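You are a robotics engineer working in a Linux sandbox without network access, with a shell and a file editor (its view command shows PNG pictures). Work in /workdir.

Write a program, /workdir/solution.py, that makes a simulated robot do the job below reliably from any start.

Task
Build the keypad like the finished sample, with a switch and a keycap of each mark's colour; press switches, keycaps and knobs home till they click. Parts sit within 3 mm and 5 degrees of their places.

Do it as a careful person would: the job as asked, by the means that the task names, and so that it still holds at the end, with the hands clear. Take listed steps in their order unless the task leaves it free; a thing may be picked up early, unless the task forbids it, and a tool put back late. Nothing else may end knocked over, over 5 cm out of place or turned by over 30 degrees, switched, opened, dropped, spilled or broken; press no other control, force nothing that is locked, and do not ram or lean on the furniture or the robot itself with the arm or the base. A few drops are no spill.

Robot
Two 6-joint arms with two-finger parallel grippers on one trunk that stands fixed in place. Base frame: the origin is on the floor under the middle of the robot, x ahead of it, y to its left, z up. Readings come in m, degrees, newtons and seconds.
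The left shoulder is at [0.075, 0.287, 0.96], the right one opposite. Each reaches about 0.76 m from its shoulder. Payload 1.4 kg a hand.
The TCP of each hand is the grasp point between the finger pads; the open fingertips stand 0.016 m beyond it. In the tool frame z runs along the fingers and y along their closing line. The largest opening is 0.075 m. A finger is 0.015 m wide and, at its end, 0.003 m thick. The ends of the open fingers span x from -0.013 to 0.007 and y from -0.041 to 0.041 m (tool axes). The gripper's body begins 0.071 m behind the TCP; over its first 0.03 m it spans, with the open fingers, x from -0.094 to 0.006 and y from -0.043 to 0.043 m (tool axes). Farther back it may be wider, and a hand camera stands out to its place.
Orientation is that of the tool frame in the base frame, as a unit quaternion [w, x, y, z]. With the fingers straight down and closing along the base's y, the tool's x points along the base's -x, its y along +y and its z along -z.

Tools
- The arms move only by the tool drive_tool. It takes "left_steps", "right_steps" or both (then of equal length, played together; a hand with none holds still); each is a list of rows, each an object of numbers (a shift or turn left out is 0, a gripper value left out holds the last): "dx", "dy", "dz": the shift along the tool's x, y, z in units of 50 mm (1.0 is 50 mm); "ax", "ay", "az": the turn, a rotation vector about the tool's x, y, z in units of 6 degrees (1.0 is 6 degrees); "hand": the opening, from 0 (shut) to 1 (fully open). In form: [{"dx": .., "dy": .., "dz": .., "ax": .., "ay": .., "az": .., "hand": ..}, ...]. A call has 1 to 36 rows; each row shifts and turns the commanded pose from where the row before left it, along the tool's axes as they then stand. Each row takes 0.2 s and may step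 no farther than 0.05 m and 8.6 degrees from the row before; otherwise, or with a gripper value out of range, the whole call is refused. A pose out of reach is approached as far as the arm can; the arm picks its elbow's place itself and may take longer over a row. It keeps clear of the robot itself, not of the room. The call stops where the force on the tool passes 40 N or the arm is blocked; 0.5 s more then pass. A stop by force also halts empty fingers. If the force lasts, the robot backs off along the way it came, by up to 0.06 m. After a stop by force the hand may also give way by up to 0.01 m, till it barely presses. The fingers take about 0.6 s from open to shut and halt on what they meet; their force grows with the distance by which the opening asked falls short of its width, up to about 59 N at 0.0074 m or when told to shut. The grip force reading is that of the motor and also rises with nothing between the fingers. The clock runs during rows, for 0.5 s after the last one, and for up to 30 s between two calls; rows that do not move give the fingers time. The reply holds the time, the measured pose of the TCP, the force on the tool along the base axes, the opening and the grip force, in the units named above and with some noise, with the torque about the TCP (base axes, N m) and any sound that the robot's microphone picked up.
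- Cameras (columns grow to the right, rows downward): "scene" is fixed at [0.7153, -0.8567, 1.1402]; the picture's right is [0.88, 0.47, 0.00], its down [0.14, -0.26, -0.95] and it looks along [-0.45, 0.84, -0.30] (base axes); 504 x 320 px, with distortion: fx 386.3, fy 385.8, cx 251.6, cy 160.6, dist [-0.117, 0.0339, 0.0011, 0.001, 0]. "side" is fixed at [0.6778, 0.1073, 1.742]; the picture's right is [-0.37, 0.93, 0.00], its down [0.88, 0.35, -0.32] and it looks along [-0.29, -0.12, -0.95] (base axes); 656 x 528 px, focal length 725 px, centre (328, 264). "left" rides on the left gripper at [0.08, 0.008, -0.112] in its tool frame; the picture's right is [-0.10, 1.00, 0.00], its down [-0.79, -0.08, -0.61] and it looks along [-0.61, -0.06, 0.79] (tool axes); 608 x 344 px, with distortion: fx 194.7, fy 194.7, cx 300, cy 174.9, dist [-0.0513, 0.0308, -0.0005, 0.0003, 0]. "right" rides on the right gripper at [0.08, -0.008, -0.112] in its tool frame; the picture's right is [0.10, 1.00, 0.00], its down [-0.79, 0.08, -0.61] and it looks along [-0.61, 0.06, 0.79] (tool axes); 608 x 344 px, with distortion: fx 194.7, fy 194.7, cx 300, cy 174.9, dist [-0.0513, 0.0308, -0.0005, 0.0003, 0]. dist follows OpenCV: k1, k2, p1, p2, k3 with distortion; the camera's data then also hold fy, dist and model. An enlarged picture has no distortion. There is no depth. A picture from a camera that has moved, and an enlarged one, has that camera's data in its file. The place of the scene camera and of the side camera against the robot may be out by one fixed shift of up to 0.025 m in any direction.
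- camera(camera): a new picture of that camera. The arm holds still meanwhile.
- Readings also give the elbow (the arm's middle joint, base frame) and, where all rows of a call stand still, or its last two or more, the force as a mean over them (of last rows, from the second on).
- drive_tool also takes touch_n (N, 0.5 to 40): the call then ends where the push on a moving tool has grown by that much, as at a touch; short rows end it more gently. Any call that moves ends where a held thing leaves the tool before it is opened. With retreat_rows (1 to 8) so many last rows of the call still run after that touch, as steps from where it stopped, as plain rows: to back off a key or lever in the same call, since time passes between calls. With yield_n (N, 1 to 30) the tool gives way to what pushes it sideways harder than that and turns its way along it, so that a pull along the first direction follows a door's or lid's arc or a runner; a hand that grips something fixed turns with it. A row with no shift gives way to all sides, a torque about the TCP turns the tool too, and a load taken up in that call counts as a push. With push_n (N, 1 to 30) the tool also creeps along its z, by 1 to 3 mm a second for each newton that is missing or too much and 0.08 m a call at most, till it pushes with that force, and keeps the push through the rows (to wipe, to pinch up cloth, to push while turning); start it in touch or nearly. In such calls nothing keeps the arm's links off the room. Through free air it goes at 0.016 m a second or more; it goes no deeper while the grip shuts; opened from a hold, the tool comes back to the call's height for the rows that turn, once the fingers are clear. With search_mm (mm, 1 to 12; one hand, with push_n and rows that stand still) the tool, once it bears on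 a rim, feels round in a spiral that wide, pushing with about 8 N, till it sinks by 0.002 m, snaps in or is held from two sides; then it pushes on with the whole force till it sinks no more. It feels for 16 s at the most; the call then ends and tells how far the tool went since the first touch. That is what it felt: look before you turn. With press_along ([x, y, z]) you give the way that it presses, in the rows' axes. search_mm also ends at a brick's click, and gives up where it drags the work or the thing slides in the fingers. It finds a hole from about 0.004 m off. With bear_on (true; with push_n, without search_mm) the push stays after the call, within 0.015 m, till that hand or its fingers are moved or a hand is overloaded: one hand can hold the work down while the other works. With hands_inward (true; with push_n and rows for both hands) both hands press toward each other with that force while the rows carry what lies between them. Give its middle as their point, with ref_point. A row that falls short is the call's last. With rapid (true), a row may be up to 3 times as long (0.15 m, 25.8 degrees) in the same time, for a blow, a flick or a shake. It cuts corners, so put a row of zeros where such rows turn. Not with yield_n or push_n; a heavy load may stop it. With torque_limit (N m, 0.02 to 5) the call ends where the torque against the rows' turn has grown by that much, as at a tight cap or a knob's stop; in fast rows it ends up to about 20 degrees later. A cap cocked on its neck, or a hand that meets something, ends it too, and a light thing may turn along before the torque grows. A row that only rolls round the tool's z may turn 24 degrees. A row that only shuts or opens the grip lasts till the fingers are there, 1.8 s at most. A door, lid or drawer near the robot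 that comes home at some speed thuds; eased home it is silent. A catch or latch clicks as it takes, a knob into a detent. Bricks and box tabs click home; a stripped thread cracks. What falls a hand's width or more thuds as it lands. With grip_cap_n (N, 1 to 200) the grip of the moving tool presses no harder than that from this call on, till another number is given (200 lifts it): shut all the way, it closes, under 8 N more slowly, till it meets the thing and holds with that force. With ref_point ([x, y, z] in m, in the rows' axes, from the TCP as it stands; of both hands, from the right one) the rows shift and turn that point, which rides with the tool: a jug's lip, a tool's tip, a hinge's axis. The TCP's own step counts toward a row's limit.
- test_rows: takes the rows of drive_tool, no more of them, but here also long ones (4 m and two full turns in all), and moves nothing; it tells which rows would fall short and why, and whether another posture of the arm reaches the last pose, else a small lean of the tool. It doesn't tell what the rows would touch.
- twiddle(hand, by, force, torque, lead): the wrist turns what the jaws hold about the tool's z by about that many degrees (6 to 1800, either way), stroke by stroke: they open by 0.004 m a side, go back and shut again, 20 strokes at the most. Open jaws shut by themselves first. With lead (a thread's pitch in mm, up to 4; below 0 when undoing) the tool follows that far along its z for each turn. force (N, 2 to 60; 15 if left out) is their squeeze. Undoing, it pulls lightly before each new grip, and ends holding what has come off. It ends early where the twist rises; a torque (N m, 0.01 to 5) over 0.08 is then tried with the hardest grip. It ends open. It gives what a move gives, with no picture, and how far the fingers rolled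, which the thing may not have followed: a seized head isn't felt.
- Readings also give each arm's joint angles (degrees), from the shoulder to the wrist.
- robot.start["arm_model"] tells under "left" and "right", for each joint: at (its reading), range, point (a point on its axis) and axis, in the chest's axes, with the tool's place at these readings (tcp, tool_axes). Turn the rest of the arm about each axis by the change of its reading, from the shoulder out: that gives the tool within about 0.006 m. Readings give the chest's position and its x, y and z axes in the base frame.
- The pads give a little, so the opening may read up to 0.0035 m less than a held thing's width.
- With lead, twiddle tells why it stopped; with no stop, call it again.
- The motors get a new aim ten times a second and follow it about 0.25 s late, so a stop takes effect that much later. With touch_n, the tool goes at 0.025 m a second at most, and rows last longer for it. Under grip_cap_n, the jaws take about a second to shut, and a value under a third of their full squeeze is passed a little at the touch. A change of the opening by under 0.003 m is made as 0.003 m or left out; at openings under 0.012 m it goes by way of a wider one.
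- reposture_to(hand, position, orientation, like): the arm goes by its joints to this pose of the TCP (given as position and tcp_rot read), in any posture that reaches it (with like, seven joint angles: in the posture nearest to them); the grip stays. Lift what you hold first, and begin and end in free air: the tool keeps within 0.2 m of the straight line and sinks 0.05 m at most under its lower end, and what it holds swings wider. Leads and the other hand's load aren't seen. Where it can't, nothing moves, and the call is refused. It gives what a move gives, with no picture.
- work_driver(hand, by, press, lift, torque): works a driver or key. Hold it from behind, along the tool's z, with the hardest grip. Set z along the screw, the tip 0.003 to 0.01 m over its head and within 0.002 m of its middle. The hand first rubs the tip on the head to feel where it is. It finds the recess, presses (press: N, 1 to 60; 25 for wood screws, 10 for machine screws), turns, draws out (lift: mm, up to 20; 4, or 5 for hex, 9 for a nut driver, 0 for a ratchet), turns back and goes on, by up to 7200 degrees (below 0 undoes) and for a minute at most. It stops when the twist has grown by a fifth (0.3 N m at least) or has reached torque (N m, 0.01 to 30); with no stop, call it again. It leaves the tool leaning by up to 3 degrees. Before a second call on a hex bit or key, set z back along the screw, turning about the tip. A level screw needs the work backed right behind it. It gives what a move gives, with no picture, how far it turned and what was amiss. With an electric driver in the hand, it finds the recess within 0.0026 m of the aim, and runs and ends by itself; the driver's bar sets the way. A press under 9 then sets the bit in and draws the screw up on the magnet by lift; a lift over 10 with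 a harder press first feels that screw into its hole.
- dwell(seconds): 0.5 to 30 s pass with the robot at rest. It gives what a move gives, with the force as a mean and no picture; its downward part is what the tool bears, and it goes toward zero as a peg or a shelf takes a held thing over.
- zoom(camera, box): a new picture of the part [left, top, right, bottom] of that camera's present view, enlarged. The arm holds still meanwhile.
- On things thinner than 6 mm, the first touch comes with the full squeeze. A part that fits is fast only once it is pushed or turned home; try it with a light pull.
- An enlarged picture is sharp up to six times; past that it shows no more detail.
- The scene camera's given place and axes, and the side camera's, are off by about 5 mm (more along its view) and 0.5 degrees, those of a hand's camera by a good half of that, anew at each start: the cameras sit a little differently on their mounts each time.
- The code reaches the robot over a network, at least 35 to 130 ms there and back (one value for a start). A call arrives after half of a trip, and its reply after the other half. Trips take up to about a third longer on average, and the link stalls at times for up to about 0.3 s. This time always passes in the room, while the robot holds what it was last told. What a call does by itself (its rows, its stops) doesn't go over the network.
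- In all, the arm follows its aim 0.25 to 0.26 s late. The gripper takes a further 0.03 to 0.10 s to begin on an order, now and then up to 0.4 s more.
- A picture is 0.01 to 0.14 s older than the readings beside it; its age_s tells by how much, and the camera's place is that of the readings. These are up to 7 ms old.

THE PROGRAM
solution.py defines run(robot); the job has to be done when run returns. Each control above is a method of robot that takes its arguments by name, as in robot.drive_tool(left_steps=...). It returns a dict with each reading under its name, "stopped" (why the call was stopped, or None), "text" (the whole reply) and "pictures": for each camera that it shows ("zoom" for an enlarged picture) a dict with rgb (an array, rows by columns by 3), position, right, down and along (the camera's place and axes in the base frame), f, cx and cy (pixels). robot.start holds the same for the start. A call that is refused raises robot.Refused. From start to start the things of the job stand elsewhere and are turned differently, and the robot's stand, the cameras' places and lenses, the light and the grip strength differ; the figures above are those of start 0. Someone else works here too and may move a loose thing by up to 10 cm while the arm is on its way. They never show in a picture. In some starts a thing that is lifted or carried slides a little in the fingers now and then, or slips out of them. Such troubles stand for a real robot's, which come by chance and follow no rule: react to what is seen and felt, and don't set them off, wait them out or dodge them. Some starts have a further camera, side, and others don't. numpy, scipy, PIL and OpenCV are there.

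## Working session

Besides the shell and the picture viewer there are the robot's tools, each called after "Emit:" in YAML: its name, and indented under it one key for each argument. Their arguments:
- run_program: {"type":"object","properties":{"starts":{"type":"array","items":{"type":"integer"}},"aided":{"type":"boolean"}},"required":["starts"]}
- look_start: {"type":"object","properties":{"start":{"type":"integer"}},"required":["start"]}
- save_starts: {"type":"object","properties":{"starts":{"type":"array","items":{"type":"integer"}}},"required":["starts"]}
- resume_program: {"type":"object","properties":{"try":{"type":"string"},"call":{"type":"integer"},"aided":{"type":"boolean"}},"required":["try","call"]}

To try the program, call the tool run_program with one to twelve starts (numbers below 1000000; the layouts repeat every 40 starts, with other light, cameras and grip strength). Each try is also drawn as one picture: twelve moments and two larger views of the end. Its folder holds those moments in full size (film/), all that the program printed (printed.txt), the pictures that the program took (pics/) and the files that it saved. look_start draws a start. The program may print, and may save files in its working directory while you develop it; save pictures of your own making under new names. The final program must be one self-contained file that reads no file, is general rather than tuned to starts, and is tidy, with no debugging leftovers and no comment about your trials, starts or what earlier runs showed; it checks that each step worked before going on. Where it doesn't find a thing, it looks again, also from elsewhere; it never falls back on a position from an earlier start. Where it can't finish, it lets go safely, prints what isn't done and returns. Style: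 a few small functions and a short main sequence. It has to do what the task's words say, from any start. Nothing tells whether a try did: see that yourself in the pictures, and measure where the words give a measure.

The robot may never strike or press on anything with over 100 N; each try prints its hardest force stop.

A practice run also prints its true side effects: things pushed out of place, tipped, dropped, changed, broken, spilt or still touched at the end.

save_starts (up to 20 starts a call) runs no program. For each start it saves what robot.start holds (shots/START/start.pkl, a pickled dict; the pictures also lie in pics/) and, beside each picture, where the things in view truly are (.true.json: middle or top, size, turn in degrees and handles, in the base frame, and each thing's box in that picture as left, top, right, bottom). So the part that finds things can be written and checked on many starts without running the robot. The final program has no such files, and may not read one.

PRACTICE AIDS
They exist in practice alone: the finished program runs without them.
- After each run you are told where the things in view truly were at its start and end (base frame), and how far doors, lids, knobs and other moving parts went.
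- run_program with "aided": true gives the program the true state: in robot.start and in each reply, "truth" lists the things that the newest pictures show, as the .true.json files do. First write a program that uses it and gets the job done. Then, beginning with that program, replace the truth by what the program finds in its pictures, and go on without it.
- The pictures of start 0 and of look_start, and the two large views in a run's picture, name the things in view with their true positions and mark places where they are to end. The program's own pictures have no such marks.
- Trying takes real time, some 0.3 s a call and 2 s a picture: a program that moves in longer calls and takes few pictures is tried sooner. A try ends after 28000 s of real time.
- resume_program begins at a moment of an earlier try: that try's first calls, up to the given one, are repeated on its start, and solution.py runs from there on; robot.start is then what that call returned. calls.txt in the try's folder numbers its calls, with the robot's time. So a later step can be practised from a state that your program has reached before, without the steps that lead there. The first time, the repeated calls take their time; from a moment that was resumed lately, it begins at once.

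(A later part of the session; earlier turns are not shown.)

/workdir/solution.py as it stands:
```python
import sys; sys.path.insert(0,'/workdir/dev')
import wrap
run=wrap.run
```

```bash
cd /workdir; sed -n 1270,1680p dev/prog.py
```

```text
        reach = max(effort(arm, pose @ arm.held.inv, NO_PADS, []) for pose in route[::3])
        return reach + 1000 * max(0.0, 0.035 - room) + 0.2 * len(route)

    middle, turn = Pose((start.p + goal.p) / 2, start.R), (start.inv @ goal).yaw
    stops = [middle.moved([x, y, 0]).turned(k * turn)
             for x, y, k in product((0, -0.05, -0.1), (0, -0.08, 0.08), (0, 0.5, 1))]
    return min((glide(start, stop, 0.016, 3 * DEG) + glide(stop, goal, 0.016, 3 * DEG) for stop in stops), key=cost)


def choose_poke(bench, point):
    """The arm, and the hand's pose in the case's frame, that suit best for pressing on a point of the case."""
    obstacles, ways = bench.obstacles(case=False), []
    for arm, swerve, tilt in product(bench.arms.values(), range(-45, 46, 15), range(8, 46, 4)):
        reach = bench.case @ point - BASES[arm.side]
        R = tool(np.arctan2(reach[1], reach[0]) + swerve * DEG - bench.case.yaw, tilt * DEG)
        hand = Pose(point - R @ (TIP - [1.5 * MM, 0, 0]), R)
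        cost = effort(arm, bench.case @ hand, NO_PADS, obstacles) + 0.3 * (tilt / 10) ** 2 + abs(swerve) / 15
        ways.append((cost, arm, hand))
    return min(ways, key=lambda way: way[0])[1:]


# ---------------------------------------------------------------- taking a part

def close_in(bench, plan):
    """Goes over a part until a look from there bears out the part and one of the grasps planned for it."""
    arm = None
    for visit in range(7):
        grasp = min(plan(), key=lambda way: way.cost + way.arm.parked * (0.3 + visit ** 2))
        part, hover = grasp.part, (grasp.pose @ grasp.hand).raised(HOVER)
        in_sight = grasp.arm is arm and apart(hover, arm.hand) < 0.05 and part.quality > SURE
        in_sight = in_sight and (visit > 2 or turn_between(hover, arm.hand) < 35 * DEG)
        arm = bench.use(grasp.arm.side)
        arm.travel(hover, opening_for(grasp.width))
        if in_sight:
            return grasp
        bench.lost_at = part.pose.p
        if part.kind.case:
            see_case(bench, arm, bench.case.inv @ part.pose.p, wide=True)
            continue
        view = arm.look(part.pose.p, 1.7 if part.kind.large else 3 if part.kind.toppled else 2.2)
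        if part.kind is BEZEL:
            bench.loose.remove(part)
            pose, quality = track(view, BEZEL.shape, part.pose, 0.035, 8)
            if quality > 0.5:
                bench.note(Part(BEZEL, part.colour, arm.level(pose) @ pose, quality))
        else:
            bench.scan_parts(view, sought=part)
    raise Setback("it is not where it was seen")


def reach_round(grasp):
    """Lowers the open fingers until the camera shows the part between them as planned. Returns its pose."""
    arm, kind, pose, blocked = grasp.arm, grasp.part.kind, grasp.pose, 0
    tolerance = np.array([1.5, 2.5, 0.55 if kind.turns == 4 else 1.0]) * MM
    tolerance *= 1.7 if kind is KNOB or kind.toppled else 1
    for step in range(7):
        arm.approach((pose @ grasp.hand).raised(0.016 if step == 0 else 0))
        arm.learn(0.8 if step == 0 else 0.5)
        view = arm.look(pose @ [0, 0, kind.grip + 3 * MM], 2 if kind.large else 6)
        guesses = [pose] if step or kind.turns > 4 else [pose.turned(k * DEG) for k in (-4, -2, 0, 2, 4)]
        guess = view.align(kind.shape, guesses, int((0.009 if step == 0 else 0.004) * view.scale(pose.p)))
        guess = guess if kind.toppled or grasp.pose.lean > PROPPED else flat(*guess.p, guess.yaw)
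        pose, quality = view.refine(kind.shape, guess, 0.01, doubt(kind), (12, 8, 6, 4, 3, 2))
        if quality < 0.35:
            raise Setback("it is not where it was seen")
        miss = (pose.inv @ arm.hand).p - grasp.hand.p
        if step and np.all(np.abs(miss) < tolerance * (0.85 + 0.15 * step)):
            return pose
        blocked = blocked + 1 if step and miss[2] > 3.5 * MM else 0
        if blocked == 3:
            break
    raise Setback("the hand does not get round it")


def take(bench, grasp):
    arm, part, kind = grasp.arm, grasp.part, grasp.part.kind
    bench.handled = part.label
    bench.loose = [other for other in bench.loose
                   if other is not part and (kind.name == "knob" or other.label != part.label)]
    pose = reach_round(grasp)
    held, part.pose = arm.hand.inv @ pose, flat(*pose.p, pose.yaw)
    arm.grip(0)
    if not kind.width - (0.011 if kind.toppled else 0.0038) < arm.opening < grasp.width + 2 * MM:
        arm.grip(opening_for(grasp.width))
        raise Setback("the fingers missed it")
    arm.holding = part
    arm.held = arm.gripped = Pose(held.p * [1, 0, 1], rot(np.cross(held.R[:, 1], grasp.hand.R[1])) @ held.R)


def let_go(arm, by):
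    arm.holding = None
    arm.grip(arm.opening + by)
    arm.rise()


def put_down(bench, arm, pose):
    part = arm.holding
    if part.kind.case:
        carry_case(bench, arm, pose)
    else:
        arm.travel(Pose((*pose.p[:2], TABLE + HOVER), pose.R) @ arm.held.inv)
    arm.lift(part.pose.p[2] + 0.008 - arm.bottom(arm.tcp), pace=0.008)
    arm.settle()
    pose = arm.hand @ arm.held
    if part.kind.case:
        bench.case = flat(*pose.p, pose.yaw) @ part.kind.case
    else:
        bench.note(Part(part.kind, part.colour, flat(*pose.p[:2], arm.bottom(arm.tcp), pose.yaw), 1.0))
    let_go(arm, 0.012)


def carry_case(bench, arm, goal):
    """Carries the case slowly and level, just above the parts on the table."""
    case, height = arm.holding, arm.holding.pose.p[2] + 0.042
    arm.lift(height + 0.01 - (arm.hand @ arm.held).p[2], pace=0.007)
    see_held(arm, arm.look(arm.hand @ arm.held @ case.kind.case.p, 1.8))
    start, height = arm.hand @ arm.held, height + arm.aim.p[2] - arm.tcp.p[2]
    route = case_route(bench, arm, *(flat(*pose.p[:2], height, pose.yaw) for pose in (start, goal)))
    if not arm.drive([arm.tcp_for(pose @ arm.held.inv) for pose in route]):
        raise Setback("the arm is blocked")
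    see_held(arm, arm.look(arm.hand @ arm.held @ case.kind.case.p, 1.8))


def move(bench, plan):
    """Takes a part, and sets it down again if the plan is for a stop on the table."""
    grasp = close_in(bench, plan)
    take(bench, grasp)
    if grasp.stop:
        put_down(bench, grasp.arm, grasp.target)
    return grasp


def fetch(bench, kind, seat, colour):
    """Gets a part into the hand that is to fit it. Returns that arm and the part's pose in the case."""
    stops = 0
    for _ in range(7):
        grasp = move(bench, lambda: ways_to_seat(bench, bench.locate(kind, colour), seat, may_stop=stops < 2))
        if not grasp.stop:
            return grasp.arm, grasp.target
        stops += not grasp.part.kind.toppled
    raise Setback("it does not come to stand upright")


def clear_site(bench):
    """Grasps that take one of the parts off the work site."""
    parts = blockers(bench)
    if not parts:
        raise Setback("the place is empty after all")
    nearest = min(parts, key=lambda part: norm((part.pose.p - bench.lost_at)[:2]))
    return ways_aside(bench, nearest, nearest_side(bench.site.p))


def blockers(bench):
    return [part for part, there in zip(bench.loose, in_the_way(bench, bench.site.p, bench.site.R)) if there]


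def draw_case_near(bench):
    """Carries the case to where the arms can work on it upright and press hard, after clearing that place."""
    checked = None
    for _ in range(24):
        with setbacks(bench, "case"):
            bench.find_case()
            bench.site = site = work_site(bench)
            if not site:
                break
            just_seen, checked = checked and apart(site, checked) < 0.03, None
            if not just_seen:
                bench.visit(station_for(site.p))
                checked = site
            elif blockers(bench):
                move(bench, lambda: clear_site(bench))
            else:
                arm = move(bench, lambda: ways_to_site(bench)).arm
                arm.grip(0.05)
                see_case(bench, arm, bench.case.inv @ arm.hand.p * [0.5, 0, 0], wide=True)
    bench.site, bench.berth = None, bench.case


# ---------------------------------------------------------------- fitting a part

FORCES = (9, 16, 22, 28)


def see_held(arm, view, screens=()):
    """Measures how the part lies in the fingers, in which it may have slid or turned."""
    kind, sight, pads = arm.holding.kind, arm.gripped.p - arm.mount.p, view.screens
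    view.screens = [*pads, *screens]
    drift = sight * (sight @ (arm.held.p - arm.gripped.p)) / (sight @ sight)
    prior = arm.hand @ Pose(arm.held.p - drift, arm.gripped.R)
    pose, quality = view.refine(kind.shape, prior, 0.4 * MM, 0.5 * DEG, (4, 3, 2))
    if quality < 0.55:
        pivot = arm.hand @ Pose(TIP)
        for turn in (0, -4, 4, -8, 8, -13, 13, -19, 19):
            guess = pivot @ Pose(R=rot([0, turn * DEG, 0])) @ pivot.inv @ prior
            guess = view.align(kind.shape, [guess], int(0.006 * view.scale(prior.p)))
            slid, better = view.refine(kind.shape, guess, 1.5 * MM, np.array([0.5, 1.5, 0.5]) * DEG, (6, 4, 3, 2))
            better -= 0.08 + 0.012 * turn_between(slid, prior) / DEG
            if better > max(quality, 0.5):
                pose, quality, arm.gripped = slid, better, arm.hand.inv @ slid
    arm.held = arm.hand.inv @ pose
    view.screens = pads + placed(FRAME if kind is BEZEL else kind.shape, pose)
    if turn_between(pose, prior) > 10 * DEG:
        raise Setback("it has turned in the fingers")


def see_case(bench, arm, point, wide=False):
    """Measures the case's pose, and that of the part in the hand, in a picture around a point of the case."""
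    hidden = bool(arm.holding) and arm.holding.kind is BEZEL
    view = arm.look(bench.case @ point, 1.8 if wide or hidden else 4)
    if arm.holding:
        see_held(arm, view, [] if wide or hidden else bench.tall_things())
    if wide:
        pose, quality = bench.track_case(view, 0.032, 8)
    else:
        sway = RIGID if hidden or bench.has(BEZEL) else 1.5 * DEG
        pose, quality = track_along(view, bench.keypad, bench.case, sway)
    if credit(pose, quality) < 0.33 or bench.agreement(view, pose) < (2 if wide and hidden else -1):
        if not wide:
            return see_case(bench, arm, point, wide=True)
        bench.lose_case()
        raise Setback("the case is not where it was seen")
    fix = arm.level(pose) if wide else Pose()
    view.pose, view.screens, bench.case = fix @ view.pose, placed(view.screens, fix), fix @ pose
    return view


def off_seat(bench, arm, target):
    """Where the part in the hand is, counted from its seat."""
    return ((bench.case @ target).inv @ arm.hand @ arm.held).p


def insert(bench, arm, target):
    """Lowers the part onto its seat, again and again around the measured place, until it goes in."""
    kind = arm.holding.kind
    sight = target @ [-0.02 if kind is BEZEL else 0, 0, kind.rim]
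    inside = kind.rim - (3 * MM if kind.rim > 0.01 else 1.4 * MM)

    def lower(height, ahead=0.0):
        arm.approach((bench.case @ target @ Pose((ahead, 0, height))) @ arm.held.inv)

    def offset():
        if off_seat(bench, arm, target)[2] > inside - 3 * MM:
            see_case(bench, arm, sight)
        return off_seat(bench, arm, target)

    aside = np.copysign(0.058, ((bench.case @ target).inv @ BASES[arm.side])[1]) if kind is BEZEL else 0
    arm.travel(bench.case @ target @ Pose((0, aside, max(kind.rim + 0.024, 0.05 - kind.home))) @ arm.held.inv)
    see_case(bench, arm, target.p, wide=True)
    for height, gain in ((0.013, 0.8), (0.005, 0.5)):
        lower(kind.rim + height)
        arm.learn(gain)
        offset()
    for tries, ahead in enumerate((0, 0, -1, 1, 0, -1, 1, -2, 2, 0, -3, 3), 1):
        lower(kind.rim - kind.plunge, ahead * MM)
        miss = offset()
        if miss[2] > inside:
            arm.learn(0.4, touching=True)
            if norm(miss[:2]) < 1.6 * MM or miss[2] < kind.rim - 0.3 * MM:
                arm.press(3.5, rub=0.003)
                miss = offset()
        if miss[2] < inside + min(tries, 3) * 0.3 * MM and norm(miss[:2]) < 3 * MM:
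            arm.lift(-max(0.0, miss[2]) - 2 * MM, pace=0.004)
            return
    raise Setback("it does not go in")


def press_until_click(arm, before, forces):
    for newtons in forces:
        if arm.clicks == before:
            arm.press(newtons)


def set_in(bench, kind, seat, colour):
    """Fetches a part, presses it into its seat and lets go. Returns the arm that did."""
    arm, target = fetch(bench, kind, seat, colour)
    before = arm.clicks
    insert(bench, arm, target)
    press_until_click(arm, before, {SWITCH: (9, 14), BEZEL: (4,)}.get(kind, FORCES))
    if kind is KNOB and arm.clicks == before and len(arm.balked) < 3:
        see_case(bench, arm, target.p)
        if off_seat(bench, arm, target)[2] > kind.rim / 2:
            raise Setback("it has missed its post")
    let_go(arm, 0.004 if kind.turns == 4 else 0.01)
    arm.grip(FULL_OPENING if kind is BEZEL else 0.04)
    return arm


def in_place(bench, arm, kind, target):
    """Whether a part is seen in its seat or close above it. A knob that sits askew on its post is told by its colour."""
    if kind is BEZEL:
        return track(arm.look(bench.case @ target.p, 1.8), kind.shape, bench.case @ target, 0.005)[1] > 0.5
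    view = see_case(bench, arm, target.p)
    view.screens += bench.tall_things() + placed(CASE[:1], bench.case)
    seat = bench.case @ target
    fits = [view.refine(kind.shape, seat.raised(height * MM), np.array([0.5, 0.5, 2]) * MM, doubt(kind), (6, 4, 3, 2))
            for height in (0, 1.5, 4, 8)]
    askew = kind is KNOB and hue_gap(view.hue([prism(4, 4, 10, 16)], seat, 0.3), BRASS) < 7
    return askew or max(quality for _, quality in fits) > 0.4


def poke(bench, kind, target):
    """Presses a part home with the closed fingertips. Returns the arm that did."""
    bench.find_case()
    top = target.p + kind.height * UP
    arm, hand = choose_poke(bench, top)
    bench.use(arm.side).travel((bench.case @ hand).raised(0.04), 0)
    see_case(bench, arm, top, wide=True)
    for height in (0.014, 0.007):
        arm.approach((bench.case @ hand).raised(height))
        arm.learn(0.7)
        see_case(bench, arm, top)
    before = arm.clicks
    arm.approach((bench.case @ hand).raised(-0.003))
    press_until_click(arm, before, FORCES)
    arm.rise()
    arm.grip(0.04)
    return arm


# ---------------------------------------------------------------- the job

@contextmanager
def setbacks(bench, subject):
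    """Reports a setback, raises the hands and puts back what they hold, so that the step can be begun anew."""
    bench.handled = None
    try:
        yield
    except (Setback, bench.robot.Refused) as setback:
        print(f"{subject}: {setback}")
        bench.upset |= {bench.handled} if bench.handled else set()
        for arm in bench.arms.values():
            with suppress(Setback, bench.robot.Refused):
                if not arm.parked:
                    bench.lost_at = arm.hand.p
                    arm.balked.append(arm.hand)
                    arm.rise()
                if arm.holding:
                    put_down(bench, bench.use(arm.side), arm.holding.pose)


def prepare(bench):
    """Has the case within easy reach, at first and whenever it has been moved, as long as its posts can be held."""
    bench.find_case()
    if not bench.has(BEZEL) and not (bench.berth and apart(bench.case, bench.berth) < 0.025):
        draw_case_near(bench)


def build(bench, kind, seat, colour):
    """Fits one part, beginning anew after a setback, and enters it as fitted once it is seen in its seat."""
    bench.begin_step()
    before, pokes, seated = bench.clicks, 0, False
    for _ in range(14):
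        if bench.vain_searches >= 2:
            return
        with setbacks(bench, f"{colour} {kind.name}"):
            if seated or bench.clicks > before:
                pokes, arm = pokes + 1, poke(bench, kind, seat)
            else:
                prepare(bench)
                arm, seated = set_in(bench, kind, seat, colour), True
            clicked = bench.clicks > before
            if not in_place(bench, arm, kind, seat) and not (clicked and seated):
                before, seated = bench.clicks, False
                raise Setback("it is not in its seat")
            if clicked or not kind.clicks or pokes >= 3:
                bench.fitted.append((kind, seat))
                return
            seated = True


def supported(bench, kind, seat):
    """Whether the part that goes beneath one is there."""
    if kind is KEYCAP:
        return any(other is SWITCH and apart(pose, seat) < MM for other, pose in bench.fitted)
    return kind is not KNOB or bench.has(BEZEL)


def clicks_owed(bench):
    return sum(kind.clicks for kind, _ in bench.fitted) - bench.clicks


def press_all_home(bench):
    """Presses on keys and knobs in turn while a click is lacking, as one part may have popped another out."""
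    for kind, seat in 2 * bench.fitted:
        if kind in (KEYCAP, KNOB) and clicks_owed(bench) > 0:
            with setbacks(bench, kind.name):
                poke(bench, kind, seat)


def report(bench):
    for kind, _, colour in bench.missing():
        print(f"Not done: {colour} {kind.name}")
    if clicks_owed(bench) > 0:
        print(f"Not done: {clicks_owed(bench)} of the parts did not click home")


def run(robot):
    bench = Bench(robot)
    with setbacks(bench, "Not done, the keypad"):
        survey(bench)
        for kind, seat, colour in bench.missing():
            if supported(bench, kind, seat):
                build(bench, kind, seat, colour)
        press_all_home(bench)
        report(bench)
    for arm in bench.arms.values():
        with setbacks(bench, f"{arm.side} arm"):
            bench.park(arm)
```

```bash
cd /workdir; grep -n -i -B25 -A12 "missed its post" runs/047_start8009/log.txt | cut -c1-220
```

```text
313-   see v179  case q0.33 lean 0.0 agree 1 held q0.95/0.72/0.72/0.33/0.48/0.31 d[ 0.9  0.1 -0. ] rel <[-1.1  1.4 23.7] [-0.  -0.   0.3]> rim 11.4
314-   see v180  case q0.30 lean 0.0 agree 1 held q0.91/0.71/0.71/0.34/0.45/0.32 d[0.8 0.1 0. ] rel <[-0.4  0.9 16.9] [-0.1 -0.  -0.1]> rim 11.4
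315-   press 9
316-  heard snap
317-   press 16
318-   see v181  case q0.30 lean 0.0 agree 1
319-  inspect v182 True q0.83
320-#### step 14 call 513
321-== brass knob t=875.7 real 611
322-  scan v183 1 []
323-  plan w20 brass knob left cost 0.0  tilt 0 from <[294.9 172.5 750.1] [ -0.7  -0.6 -45. ]> q0.79 to <[76.  0. 22.] [ 0.  0. 90.]> 
324-   take v184 q0.68 tip [-5.9 -2.2 22. ] lean 1.4
325-   take v185 q0.63 tip [-4.7  1.3  6.1] lean 1.4
326-  gripped 18.6 lag [-3.3  1.6  3.2]
327-   see v186 W case q0.75 lean 0.2 agree 6 held q0.95/0.77 d[0.7 0.2 0.3] rel <[-4.3 -3.1 25.4] [-0.2 -0.  -0.4]> rim 11.4
328-   see v187  case q0.45 lean 0.2 agree 2 held q0.75/0.70/0.69/0.57/0.51/0.51 d[0.7 0.1 0. ] rel <[ 1.8  1.2 26. ] [-0.3  0.   0.1]> rim 11.4
329-   see v188  case q0.48 lean 0.3 agree 2 held q0.73/0.72/0.72/0.64/0.55/0.58 d[0.6 0.1 0.1] rel <[ 0.6  0.4 15.9] [-0.   0.1  0.2]> rim 11.4
330-   see v189  case q0.50 lean 0.3 agree 2 held q0.72/0.70/0.70/0.62/0.56/0.56 d[0.6 0.1 0.1] rel <[-0.5  1.   8.9] [ 0.4 -0.  -0.2]> rim 11.4
331-   press 3.5
332-   see v190  case q0.50 lean 0.3 agree 2 held q0.73/0.68/0.68/0.65/0.58/0.59 d[0.7 0.1 0. ] rel <[-0.3  0.7  8.6] [-0.   0.1 -0.1]> rim 11.4
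333-   press 9
334-   press 16
335-   press 22
336-   press 28
337-   see v191  case q0.50 lean 0.3 agree 2 held q0.26/0.32/0.34/0.33/0.49/0.27/0.73/0.29/0.65/0.31/0.62/0.61/0.59/0.54/0.56 d[ 0.5 -0.1  0.5] rel <[-2.9  0.   6.4] [ 0.4 -0.2 -0.8]> rim 11.4
338:!! brass knob: it has missed its post
339-== brass knob t=943.3 real 660
340-  scan v192 1 [(('knob', 'brass'), False, <[299.9 170.3 749.7] [-1.4 -0.1  0. ]>, np.float64(0.78))]
341-  plan w20 brass knob left cost 0.0  tilt 0 from <[299.9 170.3 749.7] [ -1.3  -0.7 -45. ]> q0.78 to <[76.  0. 22.] [  0.   0. 120.]> 
342-   take v193 q0.70 tip [-4.7  1.4 21.3] lean 1.5
343-   take v194 q0.61 tip [-5.  -1.   6.3] lean 1.5
344-  gripped 18.2 lag [-4.8  1.7  2.8]
345-   see v195 W case q0.77 lean 0.0 agree 6 held q0.89/0.75 d[0.3 0.1 0. ] rel <[-4.5 -0.4 24.9] [-0.1 -0.4 -0.4]> rim 11.4
346-   see v196  case q0.37 lean 0.0 agree 3 held q0.82/0.57/0.57/0.35/0.40/0.37 d[ 0.3  0.1 -0.2] rel <[ 2.5  1.  26. ] [ 0.4 -0.2  0.6]> rim 11.4
347-   see v197  case q0.35 lean 0.0 agree 3 held q0.86/0.57/0.57/0.34/0.40/0.36 d[ 0.3  0.1 -0.3] rel <[ 0.8 -0.  16.5] [-0.1  0.  -0.1]> rim 11.4
348-   see v198  case q0.36 lean 0.0 agree 3 held q0.91/0.59/0.59/0.33/0.40/0.38 d[ 0.3  0.1 -0.2] rel <[ 0.6 -0.1  7.9] [-0.1 -0.  -0.1]> rim 11.4
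349-   press 9
350-  heard snap
351-   press 16
352-   see v199  case q0.36 lean 0.0 agree 2
353-  inspect v200 True q0.81
354:END {'calls': 376, 'relay': 3, 'poke': 5, 'setbacks': {'brass knob: it has missed its post': 1}}
```

```bash
cd /workdir; grep -n -i -B14 -A8 "the case is not where" runs/047_start8005/log.txt | cut -c1-220; echo ......; grep -n -i -B12 -A8 "case: it is not where" runs/047_start8005/log.txt | cut -c1-220
```

```text
212-   see v113  case q0.47 lean 0.2 agree 3
213-   press 9
214-  heard snap
215-   press 16
216-   see v114  case q0.49 lean 0.3 agree 3
217-  inspect v115 True q0.85
218-#### step 6 call 349
219-== green keycap t=633.8 real 474
220-  scan v116 9 []
221-  plan w18 green keycap right cost 3.2  tilt 20 from <[ 373.5 -184.6  754.3] [  0.   -1.5 -43.3]> q0.79 to <[-47.6   0.   20.4] [ 0.  0. 90.]> 
222-   take v117 q0.84 tip [-4.6  1.3 18.5] lean 0.8
223-   take v118 q0.89 tip [-3.7  0.   4. ] lean 0.6
224-   take v119 q0.88 tip [-3.5 -0.6  2.9] lean 0.6
225-  gripped 16.3 lag [-0.7 -0.8 -2.4]
226:!! green keycap: the case is not where it was seen
227-  scan v120 9 []
228-== green keycap t=686.2 real 504
229-  scan v121 9 [(('keycap', 'green'), False, <[ 375.6 -184.6  754. ] [-0.9 -0.9 47.2]>, np.float64(0.83))]
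230-  plan w18 green keycap right cost 3.1  tilt 16 from <[ 375.6 -184.6  754. ] [ -0.   -1.3 -42.8]> q0.83 to <[-47.6   0.   20.4] [  0.   0. 180.]> 
231-   take v122 q0.86 tip [-4.3  0.2 20.8] lean 1.7
232-   take v123 q0.88 tip [-4.6 -0.   1.4] lean 0.7
233-   take v124 q0.87 tip [-4.4 -0.2  2.6] lean 0.8
234-  gripped 16.3 lag [-0.9 -0.7 -1.8]
--
367-== brass knob t=1147.5 real 775
368-  scan v206 1 []
369-  plan w20 brass knob right cost 0.0  tilt 0 from <[ 444.1 -309.6  749.8] [-0.2 -0.3 -0.1]> q0.69 to <[76.  0. 22.] [ 0.  0. 30.]> 
370-   take v207 q0.58 tip [-6.5  1.3 21.3] lean 1.5
371-   take v208 q0.51 tip [-7.  -0.5  5.4] lean 1.8
372-  gripped 18.8 lag [-1.3  0.3  0. ]
373-   see v209 W case q0.72 lean 0.0 agree 4 held q0.73/0.70 d[0.5 0.  0.3] rel <[ 2.2  4.7 32.1] [ 0.  -0.   1.5]> rim 11.4
374-   see v210  case q0.52 lean 0.0 agree 1 held q0.81/0.65/0.64/0.59/0.58/0.56 d[0.5 0.1 0.3] rel <[-1.5 -0.6 23.2] [ 0.2 -0.2  0.5]> rim 11.4
375-   see v211  case q0.50 lean 0.0 agree 1 held q0.81/0.64/0.64/0.61/0.59/0.59 d[0.4 0.1 0.4] rel <[-0.   0.9 16.3] [-0.3 -0.1 -0.2]> rim 11.4
376-   press 9
377-  heard snap
378-   press 16
379-   see v212  case q0.48 lean 0.1 agree 2
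380-  inspect v213 True q0.70
381:END {'calls': 436, 'relay': 7, 'setbacks': {'case: it is not where it was seen': 1, 'green keycap: the case is not where it was seen': 1}, 'poke': 6}
......
37-  scan v012 15 []
38-site <[370.  90. 752.] [  0.    0.  -80.4]> case <[ 542.  -128.6  753.5] [ -0.1   0.  -95.4]> t=110.7
39-  scan v013 15 []
40-  plan w16 red switch left cost 0.0  tilt 4 from <[387.1 107.3 753.1] [  0.    0.5 -23.7]> q0.65 to <[340. -60. 750.] [ 0.  0. 30.]> STOP-OVER
41-   take v014 q0.90 tip [-6.   2.3 21. ] lean 0.6
42-   take v015 q0.86 tip [-5.5  0.7  5.1] lean 0.7
43-  gripped 14.3 lag [-2.4 -1.7 -3.1]
44-site <[370.  90. 752.] [  0.    0.  -80.4]> case <[ 542.  -128.6  753.5] [ -0.1   0.  -95.4]> t=140.6
45-  scan v016 15 []
46-site <[370.  90. 752.] [  0.    0.  -80.4]> case <[ 542.  -128.6  753.5] [ -0.1   0.  -95.4]> t=143.7
47-  scan v017 15 []
48-  plan w16 yellow switch left cost 0.6  tilt 20 from <[422.1 126.5 746.7] [0.1 0.  8.2]> q0.74 to <[480.  20. 750.] [  0.   0. -30.]> STOP-OVER
49:!! case: it is not where it was seen
50-site <[370.  90. 752.] [  0.    0.  -80.4]> case <[ 542.  -128.6  753.5] [ -0.1   0.  -95.4]> t=157.2
51-  scan v018 15 []
52-site <[370.  90. 752.] [  0.    0.  -80.4]> case <[ 542.  -128.6  753.5] [ -0.1   0.  -95.4]> t=160.0
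53-  scan v019 14 []
54-  plan w16 yellow switch left cost 0.6  tilt 20 from <[354.2 169.9 746. ] [ 0.5 -0.1 13.2]> q0.77 to <[480.  20. 750.] [  0.   0. -30.]> STOP-OVER
55-   take v020 q0.91 tip [-3.9  1.8 20.7] lean 0.6
56-   take v021 q0.91 tip [-3.7 -0.9  4.4] lean 0.6
57-  gripped 14.3 lag [-0.8 -1.  -1.8]
--
369-  plan w20 brass knob right cost 0.0  tilt 0 from <[ 444.1 -309.6  749.8] [-0.2 -0.3 -0.1]> q0.69 to <[76.  0. 22.] [ 0.  0. 30.]> 
370-   take v207 q0.58 tip [-6.5  1.3 21.3] lean 1.5
371-   take v208 q0.51 tip [-7.  -0.5  5.4] lean 1.8
372-  gripped 18.8 lag [-1.3  0.3  0. ]
373-   see v209 W case q0.72 lean 0.0 agree 4 held q0.73/0.70 d[0.5 0.  0.3] rel <[ 2.2  4.7 32.1] [ 0.  -0.   1.5]> rim 11.4
374-   see v210  case q0.52 lean 0.0 agree 1 held q0.81/0.65/0.64/0.59/0.58/0.56 d[0.5 0.1 0.3] rel <[-1.5 -0.6 23.2] [ 0.2 -0.2  0.5]> rim 11.4
375-   see v211  case q0.50 lean 0.0 agree 1 held q0.81/0.64/0.64/0.61/0.59/0.59 d[0.4 0.1 0.4] rel <[-0.   0.9 16.3] [-0.3 -0.1 -0.2]> rim 11.4
376-   press 9
377-  heard snap
378-   press 16
379-   see v212  case q0.48 lean 0.1 agree 2
380-  inspect v213 True q0.70
381:END {'calls': 436, 'relay': 7, 'setbacks': {'case: it is not where it was seen': 1, 'green keycap: the case is not where it was seen': 1}, 'poke': 6}
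```

```bash
cd /workdir; cp dev/prog.py solution.py; python3 -c "import solution; print('ok')"; awk 'length>120{print FILENAME": "FNR}' solution.py; grep -n "open(\|np.load\|pickle\|imwrite\|truth" solution.py
```

```text
ok
solution.py: 1558
```

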